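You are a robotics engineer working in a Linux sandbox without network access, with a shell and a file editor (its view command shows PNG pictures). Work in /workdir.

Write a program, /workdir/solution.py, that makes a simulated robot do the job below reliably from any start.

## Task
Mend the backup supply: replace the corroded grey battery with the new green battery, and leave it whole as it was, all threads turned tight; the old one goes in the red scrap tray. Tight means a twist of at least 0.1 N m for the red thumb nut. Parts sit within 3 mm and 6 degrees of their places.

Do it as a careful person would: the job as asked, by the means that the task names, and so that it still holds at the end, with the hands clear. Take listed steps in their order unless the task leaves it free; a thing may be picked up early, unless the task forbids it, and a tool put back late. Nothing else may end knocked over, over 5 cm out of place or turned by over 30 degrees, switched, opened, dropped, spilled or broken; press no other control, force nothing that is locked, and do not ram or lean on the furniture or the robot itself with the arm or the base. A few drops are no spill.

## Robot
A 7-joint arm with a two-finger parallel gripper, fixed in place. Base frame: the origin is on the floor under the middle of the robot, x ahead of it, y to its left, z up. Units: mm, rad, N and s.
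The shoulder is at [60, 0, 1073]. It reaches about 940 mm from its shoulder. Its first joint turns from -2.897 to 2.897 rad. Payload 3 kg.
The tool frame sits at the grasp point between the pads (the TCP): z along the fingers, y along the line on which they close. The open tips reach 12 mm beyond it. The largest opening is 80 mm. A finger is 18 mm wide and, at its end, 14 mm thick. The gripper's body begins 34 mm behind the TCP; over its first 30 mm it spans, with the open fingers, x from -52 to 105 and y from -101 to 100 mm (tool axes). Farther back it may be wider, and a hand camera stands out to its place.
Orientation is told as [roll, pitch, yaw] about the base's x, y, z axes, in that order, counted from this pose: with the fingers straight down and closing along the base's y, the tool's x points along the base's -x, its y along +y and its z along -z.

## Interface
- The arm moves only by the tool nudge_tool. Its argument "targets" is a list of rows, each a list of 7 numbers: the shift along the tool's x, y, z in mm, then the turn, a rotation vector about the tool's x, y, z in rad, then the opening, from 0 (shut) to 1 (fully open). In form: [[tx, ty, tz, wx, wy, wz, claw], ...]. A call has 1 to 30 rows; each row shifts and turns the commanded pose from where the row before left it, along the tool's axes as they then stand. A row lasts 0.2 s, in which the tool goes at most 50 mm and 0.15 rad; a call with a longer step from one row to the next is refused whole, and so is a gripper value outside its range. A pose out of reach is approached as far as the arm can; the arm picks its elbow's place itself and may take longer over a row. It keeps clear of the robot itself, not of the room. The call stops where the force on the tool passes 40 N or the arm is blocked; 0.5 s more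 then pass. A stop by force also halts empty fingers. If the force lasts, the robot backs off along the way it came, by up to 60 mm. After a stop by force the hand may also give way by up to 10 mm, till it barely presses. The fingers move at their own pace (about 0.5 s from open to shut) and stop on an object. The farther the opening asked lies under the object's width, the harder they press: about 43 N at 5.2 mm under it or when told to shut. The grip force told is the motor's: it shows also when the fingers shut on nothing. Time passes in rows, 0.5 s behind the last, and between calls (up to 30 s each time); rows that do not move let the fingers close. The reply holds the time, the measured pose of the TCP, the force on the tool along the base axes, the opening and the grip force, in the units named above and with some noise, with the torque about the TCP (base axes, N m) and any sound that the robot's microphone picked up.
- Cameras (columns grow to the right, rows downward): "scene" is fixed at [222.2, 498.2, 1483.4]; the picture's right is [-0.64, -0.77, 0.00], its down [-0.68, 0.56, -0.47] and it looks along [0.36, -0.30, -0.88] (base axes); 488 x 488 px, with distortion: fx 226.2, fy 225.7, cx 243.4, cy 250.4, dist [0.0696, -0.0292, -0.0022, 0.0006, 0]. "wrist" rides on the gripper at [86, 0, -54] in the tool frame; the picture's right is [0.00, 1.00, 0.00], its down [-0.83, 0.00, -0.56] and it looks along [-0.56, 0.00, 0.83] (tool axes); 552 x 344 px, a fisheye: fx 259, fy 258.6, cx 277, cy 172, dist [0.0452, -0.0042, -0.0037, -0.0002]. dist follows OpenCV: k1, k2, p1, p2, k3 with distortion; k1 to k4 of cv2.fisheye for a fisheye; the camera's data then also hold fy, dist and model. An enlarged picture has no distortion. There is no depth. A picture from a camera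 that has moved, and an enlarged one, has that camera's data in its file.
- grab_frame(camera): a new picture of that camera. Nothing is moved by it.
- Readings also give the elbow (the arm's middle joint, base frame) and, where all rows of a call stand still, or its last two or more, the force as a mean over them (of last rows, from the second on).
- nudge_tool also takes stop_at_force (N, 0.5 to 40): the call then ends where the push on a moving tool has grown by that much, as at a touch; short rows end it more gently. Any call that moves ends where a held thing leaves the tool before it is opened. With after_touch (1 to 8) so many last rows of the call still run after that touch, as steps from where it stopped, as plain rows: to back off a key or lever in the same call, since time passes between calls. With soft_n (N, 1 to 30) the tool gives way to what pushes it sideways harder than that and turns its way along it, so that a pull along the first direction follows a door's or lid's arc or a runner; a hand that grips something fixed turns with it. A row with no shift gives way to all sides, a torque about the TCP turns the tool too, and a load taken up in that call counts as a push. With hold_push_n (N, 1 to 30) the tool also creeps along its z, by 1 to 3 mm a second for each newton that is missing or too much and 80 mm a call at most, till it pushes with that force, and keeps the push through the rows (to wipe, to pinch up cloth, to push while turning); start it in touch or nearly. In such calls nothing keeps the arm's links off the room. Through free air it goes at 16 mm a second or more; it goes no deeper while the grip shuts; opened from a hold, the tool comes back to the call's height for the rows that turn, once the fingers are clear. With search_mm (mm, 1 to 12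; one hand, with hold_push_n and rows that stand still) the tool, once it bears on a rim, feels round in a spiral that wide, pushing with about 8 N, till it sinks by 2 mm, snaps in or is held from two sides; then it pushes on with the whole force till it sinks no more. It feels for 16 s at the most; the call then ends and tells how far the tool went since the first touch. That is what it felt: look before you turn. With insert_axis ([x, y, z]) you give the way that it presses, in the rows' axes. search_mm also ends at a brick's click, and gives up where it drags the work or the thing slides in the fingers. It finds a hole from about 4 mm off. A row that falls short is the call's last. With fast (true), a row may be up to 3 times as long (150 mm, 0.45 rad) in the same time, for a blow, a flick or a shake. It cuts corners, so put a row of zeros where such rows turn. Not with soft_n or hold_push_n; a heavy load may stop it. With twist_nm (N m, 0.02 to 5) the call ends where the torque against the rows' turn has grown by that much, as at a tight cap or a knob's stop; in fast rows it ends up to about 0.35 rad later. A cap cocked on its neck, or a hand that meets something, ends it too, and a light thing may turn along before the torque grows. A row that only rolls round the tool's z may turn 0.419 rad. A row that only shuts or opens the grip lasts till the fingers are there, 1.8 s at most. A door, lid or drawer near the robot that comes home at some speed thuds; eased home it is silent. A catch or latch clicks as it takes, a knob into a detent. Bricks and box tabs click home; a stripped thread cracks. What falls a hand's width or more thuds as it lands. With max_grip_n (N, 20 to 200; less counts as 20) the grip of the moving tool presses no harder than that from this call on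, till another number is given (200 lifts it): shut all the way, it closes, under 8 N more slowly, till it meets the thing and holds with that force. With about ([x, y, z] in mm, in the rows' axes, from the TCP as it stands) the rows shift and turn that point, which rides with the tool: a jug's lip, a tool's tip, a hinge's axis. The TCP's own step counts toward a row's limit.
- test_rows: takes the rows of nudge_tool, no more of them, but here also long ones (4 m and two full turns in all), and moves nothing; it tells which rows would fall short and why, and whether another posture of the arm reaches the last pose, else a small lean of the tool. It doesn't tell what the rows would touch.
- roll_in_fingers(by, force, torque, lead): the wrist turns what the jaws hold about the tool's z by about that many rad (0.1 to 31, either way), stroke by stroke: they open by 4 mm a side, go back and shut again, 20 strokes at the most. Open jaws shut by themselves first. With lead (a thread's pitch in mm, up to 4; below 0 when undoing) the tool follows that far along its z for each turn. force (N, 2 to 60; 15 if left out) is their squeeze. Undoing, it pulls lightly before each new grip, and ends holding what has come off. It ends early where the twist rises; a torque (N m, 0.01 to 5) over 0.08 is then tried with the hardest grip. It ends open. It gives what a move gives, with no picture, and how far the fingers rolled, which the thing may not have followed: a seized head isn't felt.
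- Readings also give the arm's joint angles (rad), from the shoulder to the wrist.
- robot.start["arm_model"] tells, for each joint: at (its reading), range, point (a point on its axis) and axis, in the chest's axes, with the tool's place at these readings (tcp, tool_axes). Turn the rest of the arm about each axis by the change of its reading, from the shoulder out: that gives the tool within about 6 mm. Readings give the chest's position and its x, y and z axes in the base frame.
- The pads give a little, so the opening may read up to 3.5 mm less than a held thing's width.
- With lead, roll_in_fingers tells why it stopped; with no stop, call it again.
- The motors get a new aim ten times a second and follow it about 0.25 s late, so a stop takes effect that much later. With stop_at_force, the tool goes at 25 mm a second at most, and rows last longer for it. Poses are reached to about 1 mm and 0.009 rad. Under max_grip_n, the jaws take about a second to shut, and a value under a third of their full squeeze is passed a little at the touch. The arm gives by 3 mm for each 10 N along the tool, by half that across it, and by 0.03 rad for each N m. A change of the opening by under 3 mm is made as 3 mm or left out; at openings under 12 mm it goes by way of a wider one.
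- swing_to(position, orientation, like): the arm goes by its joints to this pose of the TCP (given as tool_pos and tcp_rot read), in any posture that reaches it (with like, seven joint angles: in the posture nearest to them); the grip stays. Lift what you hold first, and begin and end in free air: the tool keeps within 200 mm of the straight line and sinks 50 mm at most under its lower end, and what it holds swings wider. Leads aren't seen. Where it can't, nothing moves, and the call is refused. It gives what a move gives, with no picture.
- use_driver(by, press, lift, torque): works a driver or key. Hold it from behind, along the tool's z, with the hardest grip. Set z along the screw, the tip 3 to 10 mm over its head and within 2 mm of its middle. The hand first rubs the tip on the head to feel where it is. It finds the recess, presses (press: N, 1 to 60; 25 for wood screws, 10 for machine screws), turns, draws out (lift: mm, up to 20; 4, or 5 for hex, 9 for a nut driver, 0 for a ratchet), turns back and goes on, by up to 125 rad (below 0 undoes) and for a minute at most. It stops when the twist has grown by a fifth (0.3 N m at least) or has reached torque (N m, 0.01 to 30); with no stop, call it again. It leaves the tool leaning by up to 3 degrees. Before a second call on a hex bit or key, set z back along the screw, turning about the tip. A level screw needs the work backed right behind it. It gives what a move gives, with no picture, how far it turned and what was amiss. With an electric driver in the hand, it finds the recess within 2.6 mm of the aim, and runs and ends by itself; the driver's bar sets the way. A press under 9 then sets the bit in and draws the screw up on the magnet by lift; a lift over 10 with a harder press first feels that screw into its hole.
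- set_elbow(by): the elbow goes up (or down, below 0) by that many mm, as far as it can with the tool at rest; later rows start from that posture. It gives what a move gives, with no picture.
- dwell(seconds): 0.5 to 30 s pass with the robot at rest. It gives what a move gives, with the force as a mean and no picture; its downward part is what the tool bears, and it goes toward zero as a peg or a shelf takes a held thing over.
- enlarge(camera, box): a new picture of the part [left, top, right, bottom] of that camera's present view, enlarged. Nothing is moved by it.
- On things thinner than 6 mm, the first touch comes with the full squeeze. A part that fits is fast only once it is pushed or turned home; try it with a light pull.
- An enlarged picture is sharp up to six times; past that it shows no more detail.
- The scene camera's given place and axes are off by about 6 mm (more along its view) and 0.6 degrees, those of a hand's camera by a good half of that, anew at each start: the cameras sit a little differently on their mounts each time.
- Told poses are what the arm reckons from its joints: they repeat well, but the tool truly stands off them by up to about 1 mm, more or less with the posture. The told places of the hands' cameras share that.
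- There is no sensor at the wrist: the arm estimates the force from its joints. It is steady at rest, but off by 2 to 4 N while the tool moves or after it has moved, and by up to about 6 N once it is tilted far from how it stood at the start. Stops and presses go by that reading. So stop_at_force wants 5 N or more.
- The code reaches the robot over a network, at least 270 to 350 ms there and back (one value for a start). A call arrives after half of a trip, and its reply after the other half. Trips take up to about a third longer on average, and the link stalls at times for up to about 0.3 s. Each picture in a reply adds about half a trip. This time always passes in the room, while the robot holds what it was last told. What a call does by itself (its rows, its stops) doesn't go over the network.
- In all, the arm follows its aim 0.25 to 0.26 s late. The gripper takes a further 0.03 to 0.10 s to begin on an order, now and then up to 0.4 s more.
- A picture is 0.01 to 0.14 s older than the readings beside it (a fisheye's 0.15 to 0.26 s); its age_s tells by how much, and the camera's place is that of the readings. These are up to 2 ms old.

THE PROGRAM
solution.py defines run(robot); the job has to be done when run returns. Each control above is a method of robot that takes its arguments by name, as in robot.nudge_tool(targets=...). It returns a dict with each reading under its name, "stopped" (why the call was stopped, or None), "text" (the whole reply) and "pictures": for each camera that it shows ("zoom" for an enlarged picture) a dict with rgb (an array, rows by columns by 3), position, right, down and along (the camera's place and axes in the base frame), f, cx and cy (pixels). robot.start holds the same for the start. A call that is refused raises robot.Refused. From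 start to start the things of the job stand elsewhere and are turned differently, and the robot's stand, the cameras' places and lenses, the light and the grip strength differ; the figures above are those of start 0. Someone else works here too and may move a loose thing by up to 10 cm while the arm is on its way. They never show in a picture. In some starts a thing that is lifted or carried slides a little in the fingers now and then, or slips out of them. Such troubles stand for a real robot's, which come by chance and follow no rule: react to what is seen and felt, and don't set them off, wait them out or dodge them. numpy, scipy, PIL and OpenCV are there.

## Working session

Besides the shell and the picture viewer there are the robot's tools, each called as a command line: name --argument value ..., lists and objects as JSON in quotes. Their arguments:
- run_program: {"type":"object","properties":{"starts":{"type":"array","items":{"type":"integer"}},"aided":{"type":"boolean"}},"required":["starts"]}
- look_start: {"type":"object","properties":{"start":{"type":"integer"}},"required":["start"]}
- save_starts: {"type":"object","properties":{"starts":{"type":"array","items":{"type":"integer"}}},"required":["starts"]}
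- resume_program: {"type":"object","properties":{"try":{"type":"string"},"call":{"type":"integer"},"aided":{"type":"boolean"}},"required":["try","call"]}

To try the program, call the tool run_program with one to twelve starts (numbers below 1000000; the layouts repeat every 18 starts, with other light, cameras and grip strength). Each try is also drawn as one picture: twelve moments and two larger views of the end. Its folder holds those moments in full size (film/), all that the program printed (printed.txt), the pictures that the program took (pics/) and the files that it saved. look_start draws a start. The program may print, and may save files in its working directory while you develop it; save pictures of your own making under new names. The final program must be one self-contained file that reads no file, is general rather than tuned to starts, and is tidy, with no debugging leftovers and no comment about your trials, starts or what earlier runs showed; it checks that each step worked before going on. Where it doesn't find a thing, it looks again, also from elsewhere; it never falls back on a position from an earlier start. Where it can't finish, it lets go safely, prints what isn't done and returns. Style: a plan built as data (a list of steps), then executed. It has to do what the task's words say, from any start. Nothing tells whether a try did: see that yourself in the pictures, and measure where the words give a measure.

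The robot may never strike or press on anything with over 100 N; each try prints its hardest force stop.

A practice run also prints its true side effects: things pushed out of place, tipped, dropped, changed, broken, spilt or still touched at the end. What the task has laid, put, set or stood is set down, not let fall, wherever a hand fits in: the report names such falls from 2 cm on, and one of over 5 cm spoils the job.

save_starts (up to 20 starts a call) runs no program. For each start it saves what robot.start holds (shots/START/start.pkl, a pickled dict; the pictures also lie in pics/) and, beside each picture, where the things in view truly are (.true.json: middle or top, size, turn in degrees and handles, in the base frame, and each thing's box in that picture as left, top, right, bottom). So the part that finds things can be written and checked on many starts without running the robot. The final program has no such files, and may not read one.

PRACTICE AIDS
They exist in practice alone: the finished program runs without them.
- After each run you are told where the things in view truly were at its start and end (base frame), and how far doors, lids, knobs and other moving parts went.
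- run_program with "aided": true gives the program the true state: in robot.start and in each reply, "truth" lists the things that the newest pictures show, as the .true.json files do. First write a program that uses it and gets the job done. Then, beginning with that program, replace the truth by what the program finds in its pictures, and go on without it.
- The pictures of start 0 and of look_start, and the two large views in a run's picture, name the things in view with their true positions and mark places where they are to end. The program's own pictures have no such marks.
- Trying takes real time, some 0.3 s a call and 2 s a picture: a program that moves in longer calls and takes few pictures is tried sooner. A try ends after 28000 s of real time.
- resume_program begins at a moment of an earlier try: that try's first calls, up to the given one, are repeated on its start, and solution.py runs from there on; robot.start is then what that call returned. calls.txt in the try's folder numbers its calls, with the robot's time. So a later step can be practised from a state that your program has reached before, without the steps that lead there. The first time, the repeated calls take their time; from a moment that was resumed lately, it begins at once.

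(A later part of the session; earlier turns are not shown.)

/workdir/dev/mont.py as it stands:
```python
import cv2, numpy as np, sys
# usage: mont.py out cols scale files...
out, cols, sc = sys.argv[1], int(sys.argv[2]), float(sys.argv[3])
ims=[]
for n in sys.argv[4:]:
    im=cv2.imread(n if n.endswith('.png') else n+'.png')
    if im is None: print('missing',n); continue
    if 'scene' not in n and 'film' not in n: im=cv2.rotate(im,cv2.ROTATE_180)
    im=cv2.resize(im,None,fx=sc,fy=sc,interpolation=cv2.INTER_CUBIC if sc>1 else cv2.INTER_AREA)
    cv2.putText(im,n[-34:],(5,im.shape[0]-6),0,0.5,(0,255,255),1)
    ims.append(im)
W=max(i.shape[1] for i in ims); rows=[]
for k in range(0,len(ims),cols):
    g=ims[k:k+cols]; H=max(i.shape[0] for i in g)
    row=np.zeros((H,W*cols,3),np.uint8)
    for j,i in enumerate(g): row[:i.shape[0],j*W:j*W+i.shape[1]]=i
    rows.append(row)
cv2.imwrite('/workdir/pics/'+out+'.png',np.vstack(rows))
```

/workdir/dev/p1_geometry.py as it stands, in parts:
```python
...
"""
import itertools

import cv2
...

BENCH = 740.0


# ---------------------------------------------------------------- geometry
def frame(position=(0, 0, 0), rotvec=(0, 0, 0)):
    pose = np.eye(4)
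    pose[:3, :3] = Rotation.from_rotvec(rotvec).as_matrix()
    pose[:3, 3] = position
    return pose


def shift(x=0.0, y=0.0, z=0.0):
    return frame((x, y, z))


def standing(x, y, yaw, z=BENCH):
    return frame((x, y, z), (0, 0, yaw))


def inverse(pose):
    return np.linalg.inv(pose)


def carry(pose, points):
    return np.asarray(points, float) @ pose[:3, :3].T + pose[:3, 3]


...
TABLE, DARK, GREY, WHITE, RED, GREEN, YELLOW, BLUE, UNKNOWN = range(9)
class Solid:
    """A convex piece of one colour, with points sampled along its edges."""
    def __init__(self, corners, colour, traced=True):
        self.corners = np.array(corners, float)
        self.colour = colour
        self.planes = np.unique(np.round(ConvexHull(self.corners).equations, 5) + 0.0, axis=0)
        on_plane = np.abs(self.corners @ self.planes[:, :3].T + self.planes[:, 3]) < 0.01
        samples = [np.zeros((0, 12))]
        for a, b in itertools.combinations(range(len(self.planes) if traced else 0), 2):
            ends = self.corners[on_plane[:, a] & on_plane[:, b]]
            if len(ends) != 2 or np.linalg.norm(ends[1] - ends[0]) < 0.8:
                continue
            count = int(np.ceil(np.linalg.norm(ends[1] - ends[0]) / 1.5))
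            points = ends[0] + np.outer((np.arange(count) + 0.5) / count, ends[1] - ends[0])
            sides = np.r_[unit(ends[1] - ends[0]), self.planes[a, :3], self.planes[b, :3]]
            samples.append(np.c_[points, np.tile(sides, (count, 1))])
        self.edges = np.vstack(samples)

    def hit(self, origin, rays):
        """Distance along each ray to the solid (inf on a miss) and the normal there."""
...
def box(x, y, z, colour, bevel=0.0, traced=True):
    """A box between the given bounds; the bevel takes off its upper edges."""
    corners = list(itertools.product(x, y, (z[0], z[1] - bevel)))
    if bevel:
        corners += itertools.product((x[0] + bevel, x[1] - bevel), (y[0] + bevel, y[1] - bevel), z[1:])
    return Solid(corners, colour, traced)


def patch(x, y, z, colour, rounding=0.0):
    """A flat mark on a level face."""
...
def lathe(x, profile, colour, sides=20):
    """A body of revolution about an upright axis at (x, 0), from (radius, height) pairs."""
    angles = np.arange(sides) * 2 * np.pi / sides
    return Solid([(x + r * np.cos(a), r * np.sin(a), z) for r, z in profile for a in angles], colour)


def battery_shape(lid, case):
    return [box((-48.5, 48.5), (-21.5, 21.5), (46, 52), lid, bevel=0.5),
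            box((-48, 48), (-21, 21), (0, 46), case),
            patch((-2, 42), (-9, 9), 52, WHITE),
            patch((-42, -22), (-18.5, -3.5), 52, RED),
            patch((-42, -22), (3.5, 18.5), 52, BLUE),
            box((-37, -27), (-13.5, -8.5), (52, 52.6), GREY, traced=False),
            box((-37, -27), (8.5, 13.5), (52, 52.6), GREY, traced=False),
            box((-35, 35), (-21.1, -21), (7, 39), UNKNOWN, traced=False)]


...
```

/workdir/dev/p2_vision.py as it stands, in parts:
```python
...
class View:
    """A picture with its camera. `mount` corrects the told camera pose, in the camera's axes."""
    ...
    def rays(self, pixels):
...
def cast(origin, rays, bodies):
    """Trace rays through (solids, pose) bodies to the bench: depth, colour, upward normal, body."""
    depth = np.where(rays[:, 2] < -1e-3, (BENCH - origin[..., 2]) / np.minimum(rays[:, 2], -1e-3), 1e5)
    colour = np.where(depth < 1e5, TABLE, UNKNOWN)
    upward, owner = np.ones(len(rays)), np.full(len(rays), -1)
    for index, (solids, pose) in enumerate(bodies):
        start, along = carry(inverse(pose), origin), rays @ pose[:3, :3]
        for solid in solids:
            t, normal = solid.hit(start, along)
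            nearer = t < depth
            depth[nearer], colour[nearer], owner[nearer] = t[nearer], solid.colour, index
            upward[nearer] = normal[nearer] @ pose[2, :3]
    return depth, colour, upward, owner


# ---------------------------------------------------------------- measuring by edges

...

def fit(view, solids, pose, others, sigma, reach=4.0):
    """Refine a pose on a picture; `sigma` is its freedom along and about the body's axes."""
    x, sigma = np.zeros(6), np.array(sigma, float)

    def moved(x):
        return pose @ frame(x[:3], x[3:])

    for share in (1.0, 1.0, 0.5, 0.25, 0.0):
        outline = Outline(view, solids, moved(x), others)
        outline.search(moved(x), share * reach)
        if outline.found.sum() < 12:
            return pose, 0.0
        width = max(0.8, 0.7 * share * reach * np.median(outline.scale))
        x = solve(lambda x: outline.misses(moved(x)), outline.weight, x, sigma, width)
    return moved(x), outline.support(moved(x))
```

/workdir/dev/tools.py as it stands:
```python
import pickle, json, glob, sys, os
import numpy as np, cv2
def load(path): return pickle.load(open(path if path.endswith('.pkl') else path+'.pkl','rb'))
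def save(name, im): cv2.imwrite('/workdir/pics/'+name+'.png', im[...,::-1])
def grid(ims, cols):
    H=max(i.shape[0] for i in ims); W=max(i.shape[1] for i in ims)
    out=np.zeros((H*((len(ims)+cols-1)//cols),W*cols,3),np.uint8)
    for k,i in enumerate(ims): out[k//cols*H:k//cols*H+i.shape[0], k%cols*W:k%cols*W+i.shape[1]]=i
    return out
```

View /workdir/pics/sc_a.png

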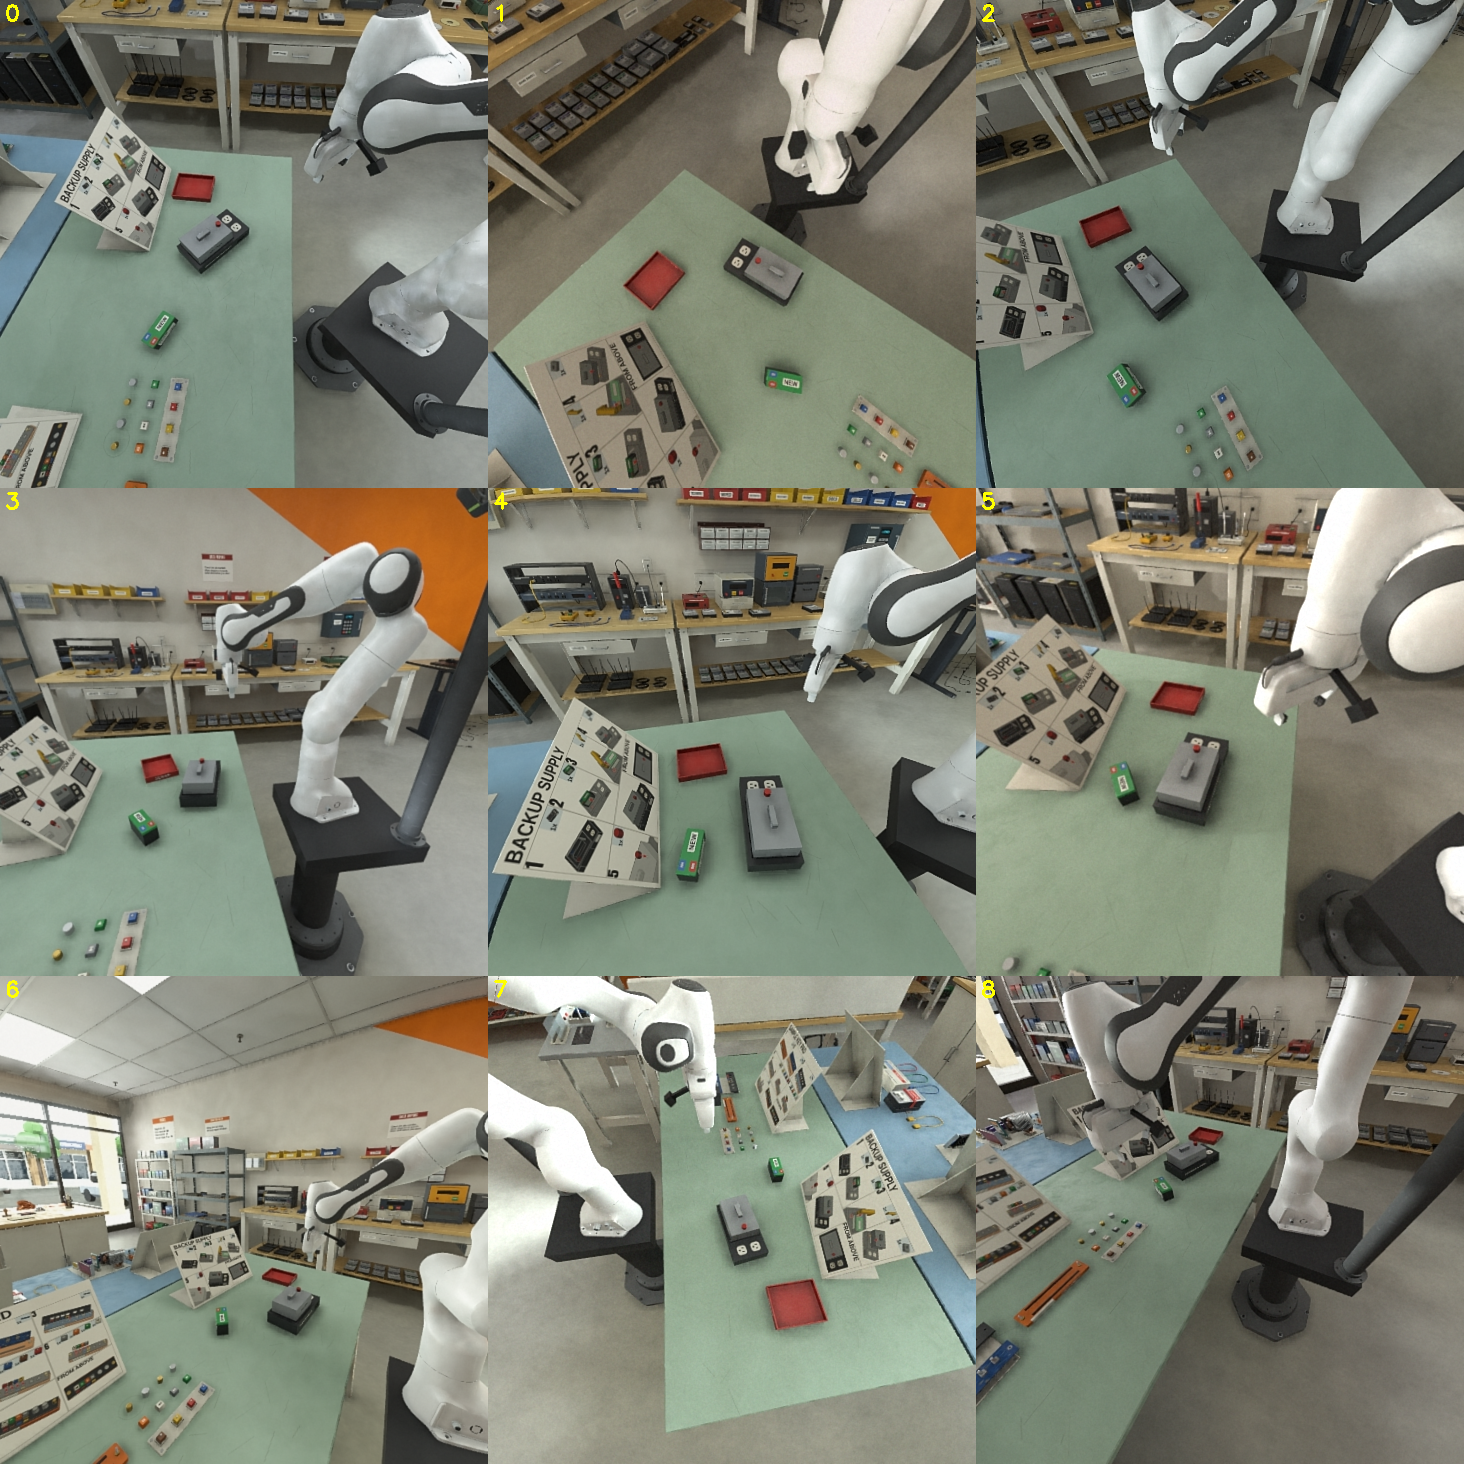

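View /workdir/pics/sc_b.png

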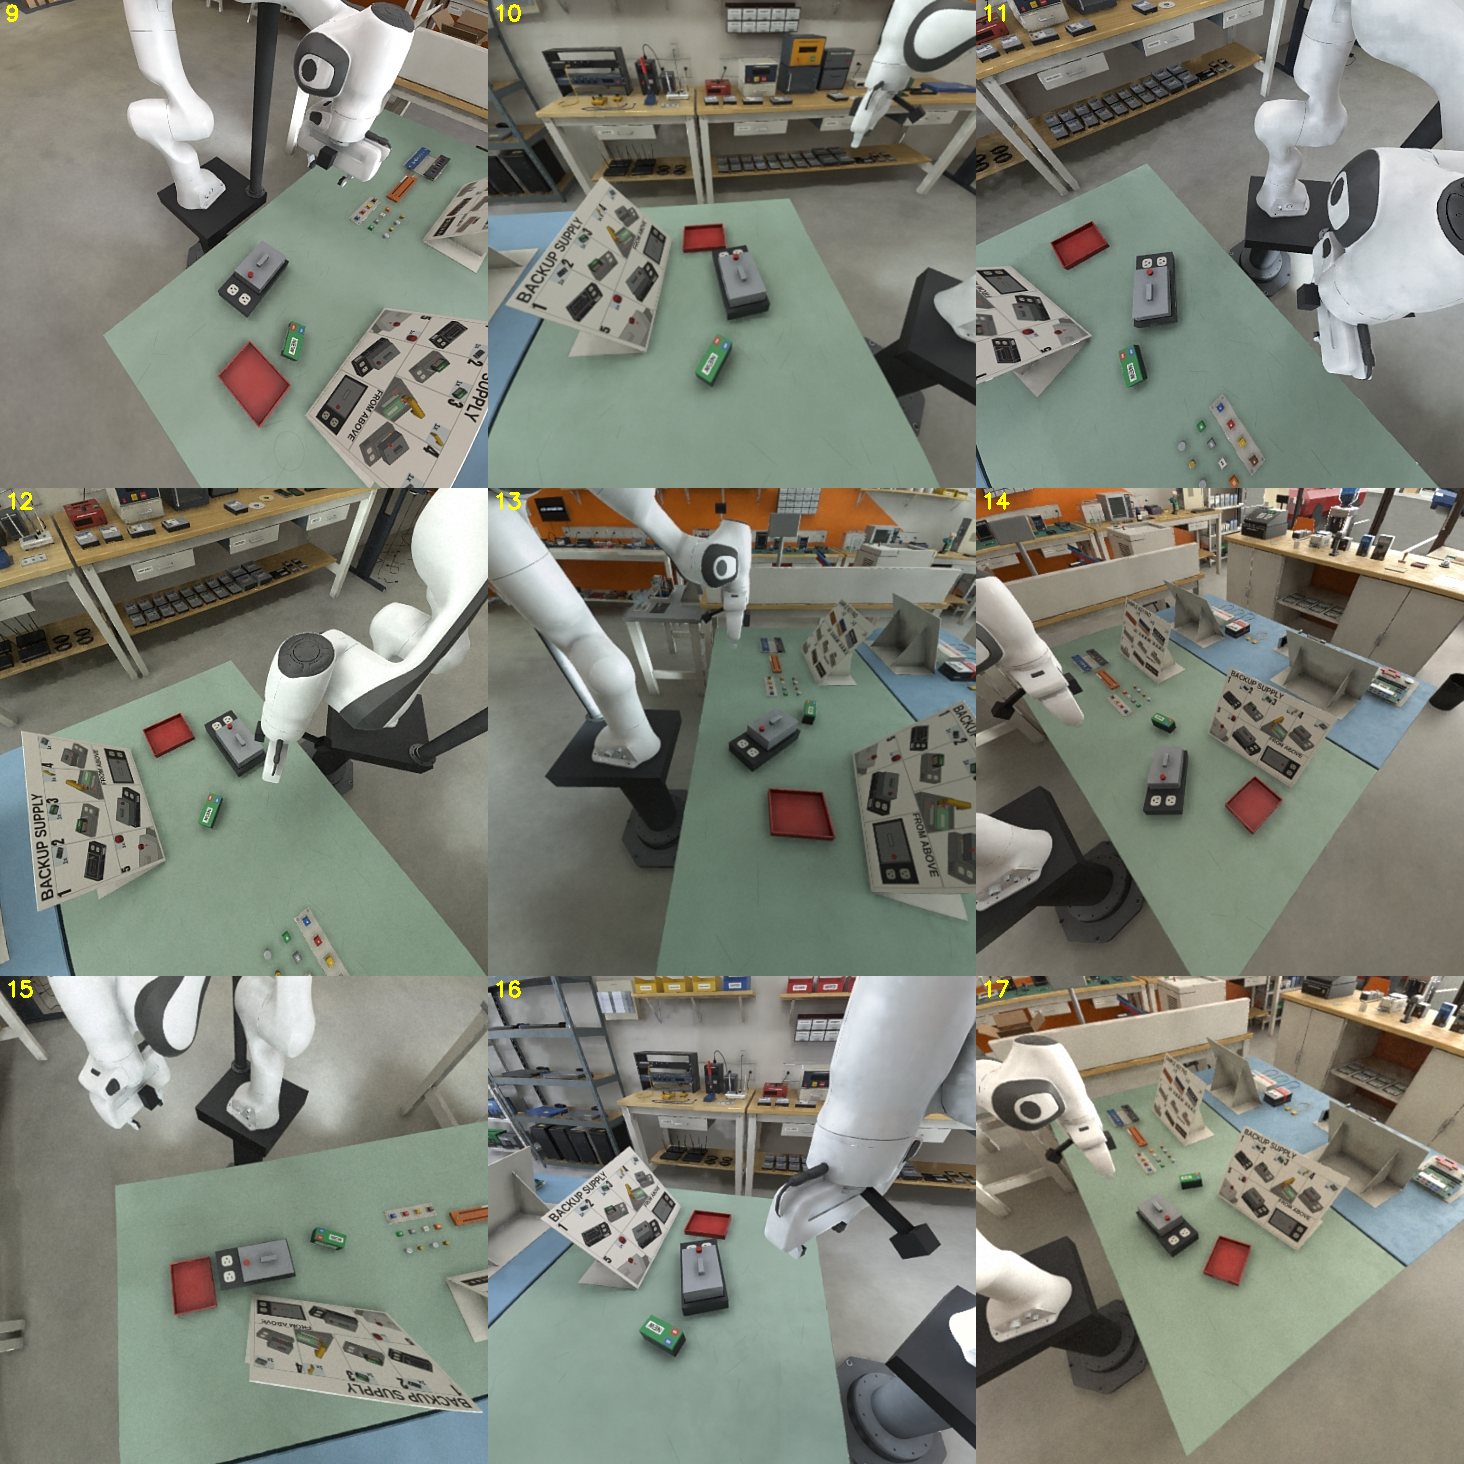

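```bash
cd /workdir; python3 - <<'E'
exec(open('dev/tools.py').read())
for s in range(18):
    d=pickle.load(open(f'shots/{s}/start.pkl','rb'))
    m=d['arm_model']
    if s==0: print(m)
    print(s, d['chest position'], np.round(d['chest axes'],3).ravel()[[0,1,2,5]], d['joint angles'], d['elbow'])
E
ls runs/007_start4 runs/010_start4 runs/011_start4 | tr '\n' ' '
python3 dev/mont.py m 3 1.0 runs/007_start4/stud runs/007_start4/m2 runs/007_start4/in0 runs/008_start4/l1 runs/009_start4/o1 runs/009_start4/w0 runs/010_start4/n3 runs/010_start4/n7 runs/011_start4/c1 runs/011_start4/c2 runs/011_start4/t0 runs/011_start4/t1
```

```text
{'at': [0.06737, -0.54646, 0.01745, 2.60246, 0.01065, 1.08612, 0.07627], 'range': [[-2.86234, 2.86234], [-1.72788, 1.72788], [-2.86234, 2.86234], [0.10472, 3.03687], [-2.86234, 2.86234], [-0.57596, 3.12414], [-3.64774, 2.07694]], 'point': [[60.0, 0.0, 0.0], [60.0, 0.0, 0.0], [-103.8, -11.0, 270.0], [-33.6, -4.9, 312.9], [343.3, 25.3, 206.7], [343.3, 25.3, 206.7], [431.0, 32.1, 99.6]], 'axis': [[0.0, 0.0, 1.0], [-0.0673, 0.9977, 0.0], [-0.5184, -0.035, 0.8544], [-0.0822, 0.9966, -0.0091], [0.8819, 0.0685, -0.4665], [-0.0773, 0.997, 0.0003], [-0.0007, 0.0002, -1.0]], 'slides': [False, False, False, False, False, False, False], 'tcp': [430.9, 32.1, -0.4], 'tool_axes': [[-1.0, -0.0011, 0.0007], [-0.0011, 1.0, 0.0002], [-0.0007, 0.0002, -1.0]]}
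0 [0.1, 0.0, 1073.1] [1. 0. 0. 0.] [0.068, -0.546, 0.017, 2.602, 0.01, 1.086, 0.077] [-34.0, -4.9, 1386.0]
1 [0.2, -0.1, 1073.0] [1. 0. 0. 0.] [1.175, -0.602, 0.01, 2.58, 0.007, 1.164, 1.182] [15.9, -102.1, 1379.9]
2 [0.0, -0.0, 1073.1] [1. 0. 0. 0.] [0.112, -0.258, 0.03, 2.424, 0.009, 0.977, 0.134] [59.0, 2.1, 1400.0]
3 [-0.2, 0.0, 1072.8] [1. 0. 0. 0.] [-0.471, -0.579, -0.346, 2.573, -0.208, 1.124, -0.677] [-49.2, 24.0, 1380.1]
4 [-0.2, -0.1, 1072.9] [1. 0. 0. 0.] [0.169, -0.302, 0.002, 2.539, 0.0, 0.904, 0.173] [45.0, -2.1, 1399.1]
5 [-0.0, 0.1, 1073.0] [1. 0. 0. 0.] [0.48, -0.284, 0.021, 2.519, 0.007, 0.906, 0.494] [51.1, -3.0, 1399.0]
6 [-0.1, -0.1, 1072.9] [1. 0. 0. 0.] [0.283, -0.365, -0.766, 2.527, -0.319, 0.908, -0.248] [21.1, -70.9, 1389.1]
7 [-0.2, 0.1, 1073.0] [1. 0. 0. 0.] [0.321, -0.428, 0.033, 2.623, 0.016, 0.946, 0.342] [6.0, -15.0, 1394.9]
8 [0.2, 0.1, 1073.0] [1. 0. 0. 0.] [0.518, -0.122, 0.002, 2.327, 0.0, 0.939, 0.52] [97.1, 22.0, 1397.2]
9 [0.2, 0.0, 1073.2] [ 1. -0.  0.  0.] [0.853, -0.274, 0.948, 2.204, 0.248, 1.11, 1.67] [-16.0, 15.0, 1390.2]
10 [0.1, -0.1, 1072.9] [1. 0. 0. 0.] [-0.152, -0.272, -0.03, 2.302, -0.007, 1.115, -0.176] [54.2, -0.8, 1400.0]
11 [0.0, 0.1, 1073.1] [1. 0. 0. 0.] [1.56, -0.021, 0.03, 2.077, 0.002, 1.084, 1.59] [57.8, 76.0, 1391.1]
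12 [-0.0, -0.1, 1073.1] [1. 0. 0. 0.] [0.904, -0.024, 0.007, 2.229, 0.0, 0.937, 0.911] [105.8, 59.0, 1390.9]
13 [0.0, 0.1, 1073.2] [1. 0. 0. 0.] [0.691, -0.265, 0.007, 2.503, 0.002, 0.904, 0.696] [56.9, -2.2, 1399.9]
14 [-0.1, 0.1, 1073.0] [1. 0. 0. 0.] [0.159, -0.712, -0.04, 2.641, -0.03, 1.213, 0.136] [-81.9, -26.1, 1366.0]
15 [0.1, -0.1, 1073.2] [ 1. -0.  0.  0.] [-1.848, -0.298, -0.024, 2.545, -0.009, 0.894, -1.868] [61.9, 14.1, 1399.3]
16 [0.1, -0.0, 1073.1] [1. 0. 0. 0.] [0.955, -0.175, 0.012, 2.189, 0.002, 1.127, 0.965] [74.0, 22.1, 1399.1]
17 [0.1, -0.1, 1073.1] [1. 0. 0. 0.] [0.318, -0.56, 0.016, 2.677, 0.009, 1.025, 0.325] [-34.1, -28.9, 1383.9]
runs/007_start4: calls.txt film film.png in0.pkl in0.png in0_z.pkl in0_z.png m1.pkl m1.png m2.pkl m2.png m3.pkl m3.png m4.pkl m4.png pics printed.txt solution.py stud.pkl stud.png stud_z.pkl stud_z.png  runs/010_start4: calls.txt film film.png n0.pkl n0.png n1.pkl n1.png n2.pkl n2.png n3.pkl n3.png n4.pkl n4.png n5.pkl n5.png n6.pkl n6.png n7.pkl n7.png n8.pkl n8.png pics printed.txt solution.py  runs/011_start4: c0.pkl c0.png c1.pkl c1.png c2.pkl c2.png c3.pkl c3.png c4.pkl c4.png calls.txt film film.png p0.pkl p0.png p1.pkl p1.png pics printed.txt solution.py t0.pkl t0.png t1.pkl t1.png t1_z.pkl t1_z.png 
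```

View /workdir/pics/m.png

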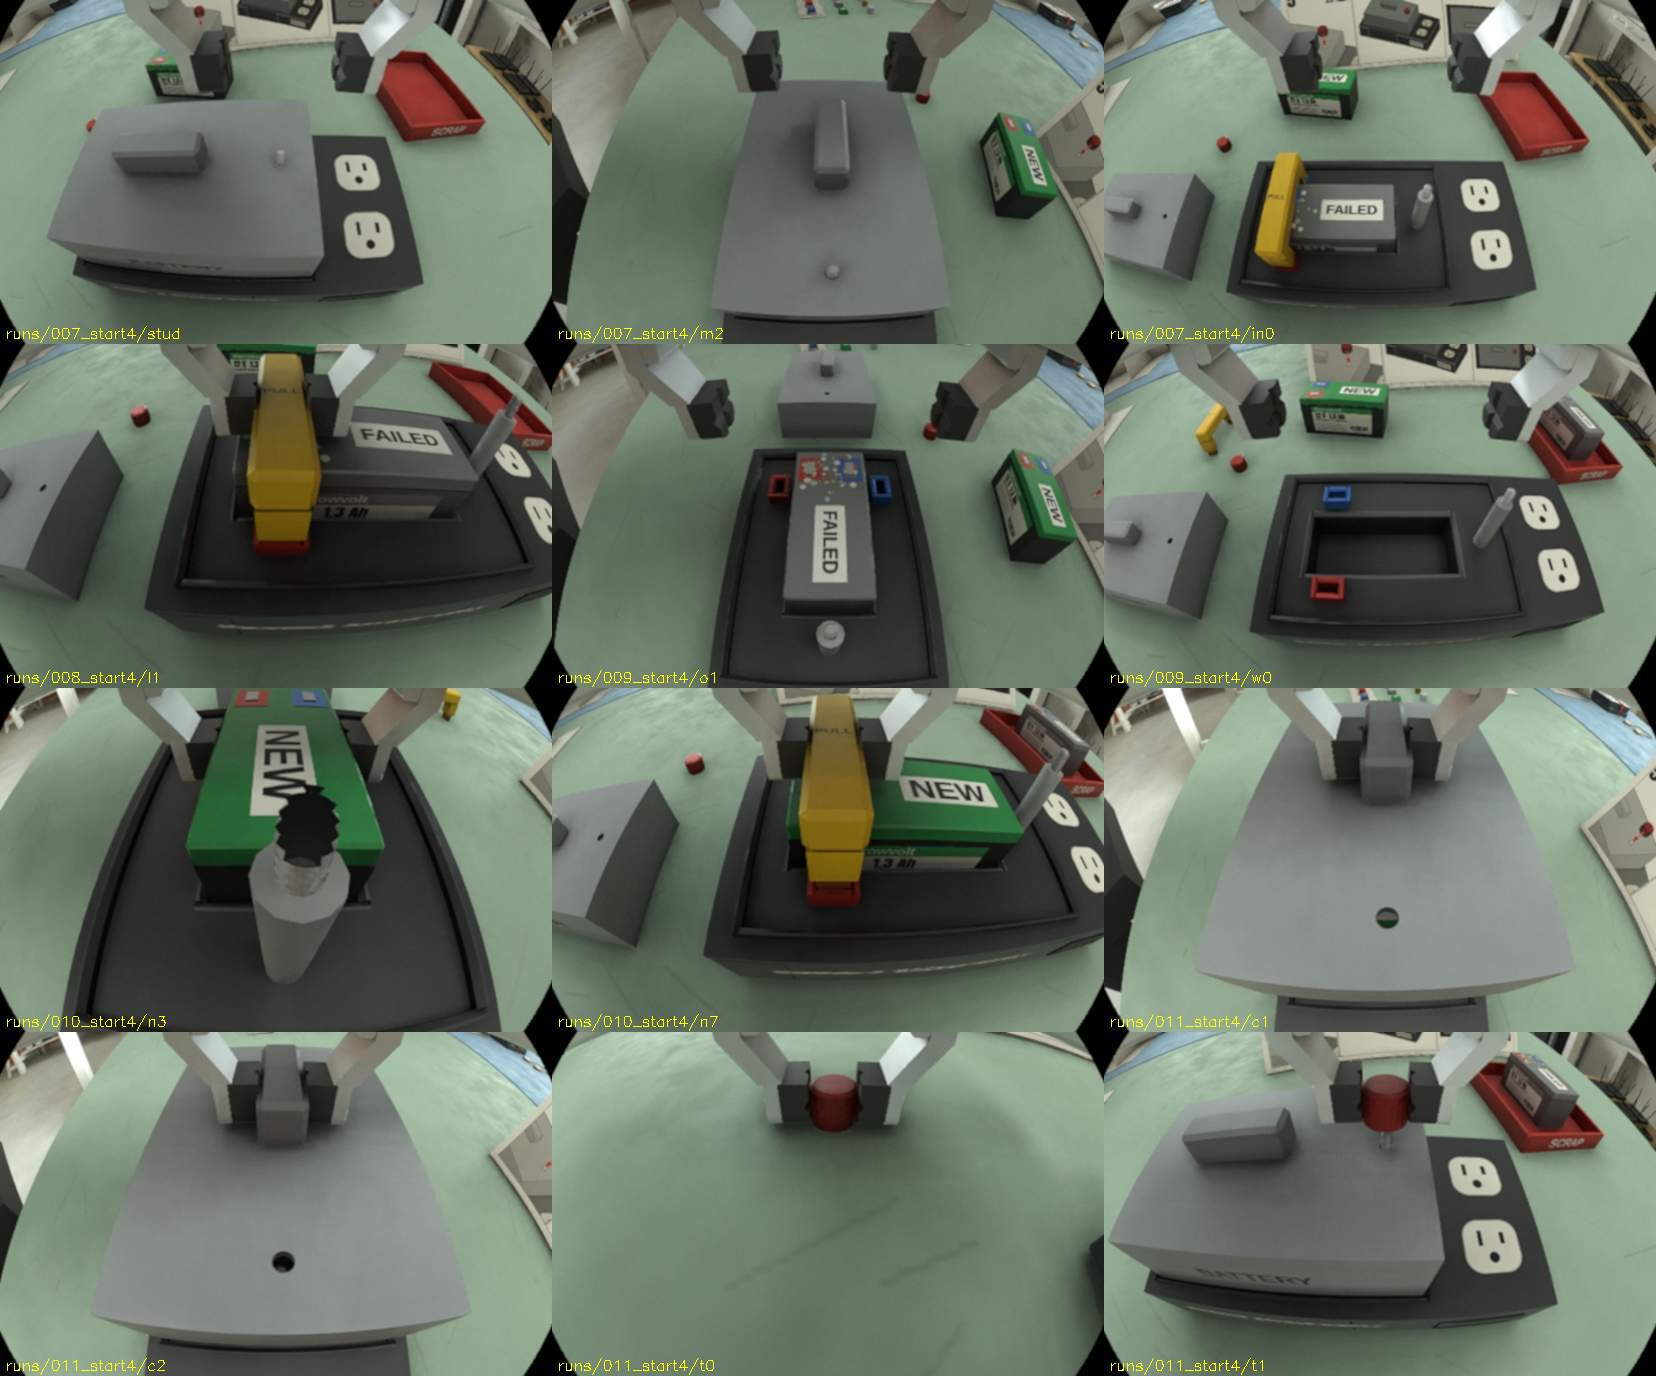

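```bash
cd /workdir; df -h . | tail -1; python3 - <<'E'
import re
s=open('dev/p1_geometry.py').read()
s=s.replace("import itertools\n","import functools\nimport itertools\n")
s=s.replace("BENCH = 740.0\n","BENCH = 740.0\nDOWN = np.diag([-1.0, 1.0, -1.0, 1.0])\n")
s=s.replace('''def standing(x, y, yaw, z=BENCH):''','''def turn(x=0.0, y=0.0, z=0.0):
    return frame(rotvec=(x, y, z))


def standing(x, y, yaw, z=BENCH):''')
s=s.replace("        self.colour = colour\n","        self.colour, self.traced = colour, traced\n")
i=s.index('def battery_shape')
s=s[:i]+'''def battery_shape(lid):
    return (box((-48.5, 48.5), (-21.5, 21.5), (43, 52), lid, bevel=1),
            box((-48, 48), (-21, 21), (0, 43), DARK),
            patch((-4, 40), (-8, 8), 52, WHITE),
            patch((-42, -22), (-19, -5), 52, RED),
            patch((-42, -22), (5, 19), 52, BLUE),
            box((-37, -27), (-14.5, -9.5), (52, 52.6), UNKNOWN, traced=False),
            box((-37, -27), (9.5, 14.5), (52, 52.6), UNKNOWN, traced=False),
            box((-35.5, 35.5), (-21.1, -21), (4, 39), UNKNOWN, traced=False))


SHAPES = {
    "supply": (box((-120, 120), (-62.2, 62.2), (0, 48), DARK),
               patch((70, 105), (-41.7, -8.7), 48, WHITE, rounding=10),
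               patch((70, 105), (8.7, 41.7), 48, WHITE, rounding=10),
               box((-81.5, -62.5), (-39.5, -26.5), (48, 55), RED),
               box((-81.5, -62.5), (26.5, 39.5), (48, 55), BLUE),
               lathe(27, [(5, 48), (5, 92)], GREY, sides=12),
               lathe(27, [(3, 92), (3, 101.5), (1.8, 103)], GREY, sides=12)),
    "cover": (box((-75, 75), (-51, 51), (0, 47), GREY),
              box((-33, 17), (-8, 8), (47, 65), GREY, bevel=2),
              lathe(57, [(3.5, 46.8), (3.5, 47.1)], DARK, sides=12)),
    "nut": (lathe(0, [(8, 0), (9, 1), (9, 13.5), (7.3, 15)], RED),),
    "link": (box((-9, 9), (-40, 40), (26, 41), YELLOW, bevel=2),
             box((-8, 8), (-39, -27.5), (8, 26), YELLOW),
             box((-8, 8), (27.5, 39), (8, 26), YELLOW),
             box((-6, 6), (-36, -30.5), (0, 8), UNKNOWN, traced=False),
             box((-6, 6), (30.5, 36), (0, 8), UNKNOWN, traced=False)),
    "old battery": battery_shape(GREY),
    "new battery": battery_shape(GREEN),
    "tray": (box((-61, 61), (-76, 76), (0, 4), RED, traced=False),
             box((-65, -61), (-80, 80), (0, 25), RED), box((61, 65), (-80, 80), (0, 25), RED),
             box((-65, 65), (-80, -76), (0, 25), RED), box((-65, 65), (76, 80), (0, 25), RED)),
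}

SEATS = {"cover": shift(-30, 0, 48), "nut": shift(27, 0, 95), "link": shift(-72, 0, 48),
         "old battery": shift(-40, 0, 20), "new battery": shift(-40, 0, 20)}


@functools.lru_cache(maxsize=None)
def assembly(seated):
    """The supply as it looks with these parts in their seats."""
    shown = [name for name in sorted(seated) if "cover" not in seated or name in ("cover", "nut")]
    return SHAPES["supply"] + tuple(Solid(carry(SEATS[name], solid.corners), solid.colour, solid.traced)
                                    for name in shown for solid in SHAPES[name])


@functools.lru_cache(maxsize=None)
def finger_shape(opening):
    """What the fingers hide, in the tool frame."""
    sections = [[(11, -1, 19, 14), (11, -1, 19, -12)], [(11, 4, 21, -6), (13, 14, 52, -34), (13, 20, 60, -55)]]
    return tuple(Solid([(x, side * (opening / 2 + y), z) for half, near, far, z in piece
                        for x in (-half, half) for y in (near, far)], UNKNOWN, traced=False)
                 for piece in sections for side in (-1, 1))


def corners_of(solids):
    return np.vstack([solid.corners for solid in solids])


@functools.lru_cache(maxsize=None)
def ball_of(solids):
    """Centre and radius of a ball round the solids."""
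    corners = corners_of(solids)
    centre = (corners.min(0) + corners.max(0)) / 2
    return centre, np.linalg.norm(corners - centre, axis=1).max()
'''
open('dev/p1_geometry.py','w').write(s)

s=open('dev/p2_vision.py').read()
s=s.replace('''        start, along = carry(inverse(pose), origin), rays @ pose[:3, :3]
        for solid in solids:
            t, normal = solid.hit(start, along)
            nearer = t < depth
            depth[nearer], colour[nearer], owner[nearer] = t[nearer], solid.colour, index
            upward[nearer] = normal[nearer] @ pose[2, :3]
''','''        start, along = carry(inverse(pose), origin), rays @ pose[:3, :3]
        for solid in solids:
            centre, radius = ball_of((solid,))
            close = np.flatnonzero((along @ (centre - start)) ** 2 > np.sum((centre - start) ** 2) - radius ** 2)
            t, normal = solid.hit(start, along[close])
            nearer = t < depth[close]
            hits = close[nearer]
            depth[hits], colour[hits], owner[hits] = t[nearer], solid.colour, index
            upward[hits] = normal[nearer] @ pose[2, :3]
''')
s=s.replace('''def fit(view, solids, pose, others, sigma, reach=4.0):
    """Refine a pose on a picture; `sigma` is its freedom along and about the body's axes."""
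    x, sigma = np.zeros(6), np.array(sigma, float)

    def moved(x):
        return pose @ frame(x[:3], x[3:])
''','''def fit(view, solids, pose, others, sigma, reach=4.0, axes=None):
    """Refine a pose on a picture; `sigma` is its freedom along and about `axes`, upright by default."""
    x, sigma = np.zeros(6), np.array(sigma, float)
    axes = frame(pose[:3, 3]) if axes is None else axes

    def moved(x):
        return axes @ frame(x[:3], x[3:]) @ inverse(axes) @ pose
''')
open('dev/p2_vision.py','w').write(s)
E
cat > dev/t4.py <<'E'
exec(open('/workdir/dev/lib.py').read())
mount,S=load('dev/cal4.pkl')
ims=[]
def tool(p): 
    T=np.eye(4); T[:3,:3]=Rotation.from_euler('xyz',p['tool'][1]).as_matrix(); T[:3,3]=p['tool'][0]; return T@DOWN
for n,w in [('007_start4/stud',50),('009_start4/w0',80),('011_start4/t1',17),('010_start4/n3',43)]:
    p=load('runs/'+n); v=View(p,mount)
    px=np.stack(np.meshgrid(np.arange(552),np.arange(344)),-1).reshape(-1,2)
    d,c,u,o=cast(v.eye,v.rays(px),[(finger_shape(w),tool(p))])
    m=(o==0).reshape(344,552).astype(np.uint8)
    im=v.raw.astype(np.uint8).copy(); im[(cv2.dilate(m,np.ones((3,3)))-m)>0]=(255,0,255)
    ims.append(cv2.resize(im[::-1,::-1],None,fx=1.4,fy=1.4))
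save('m',grid(ims,2))
E
python3 dev/t4.py
```

```text
/dev/vda        252G  1.6G   80G   2% /
```

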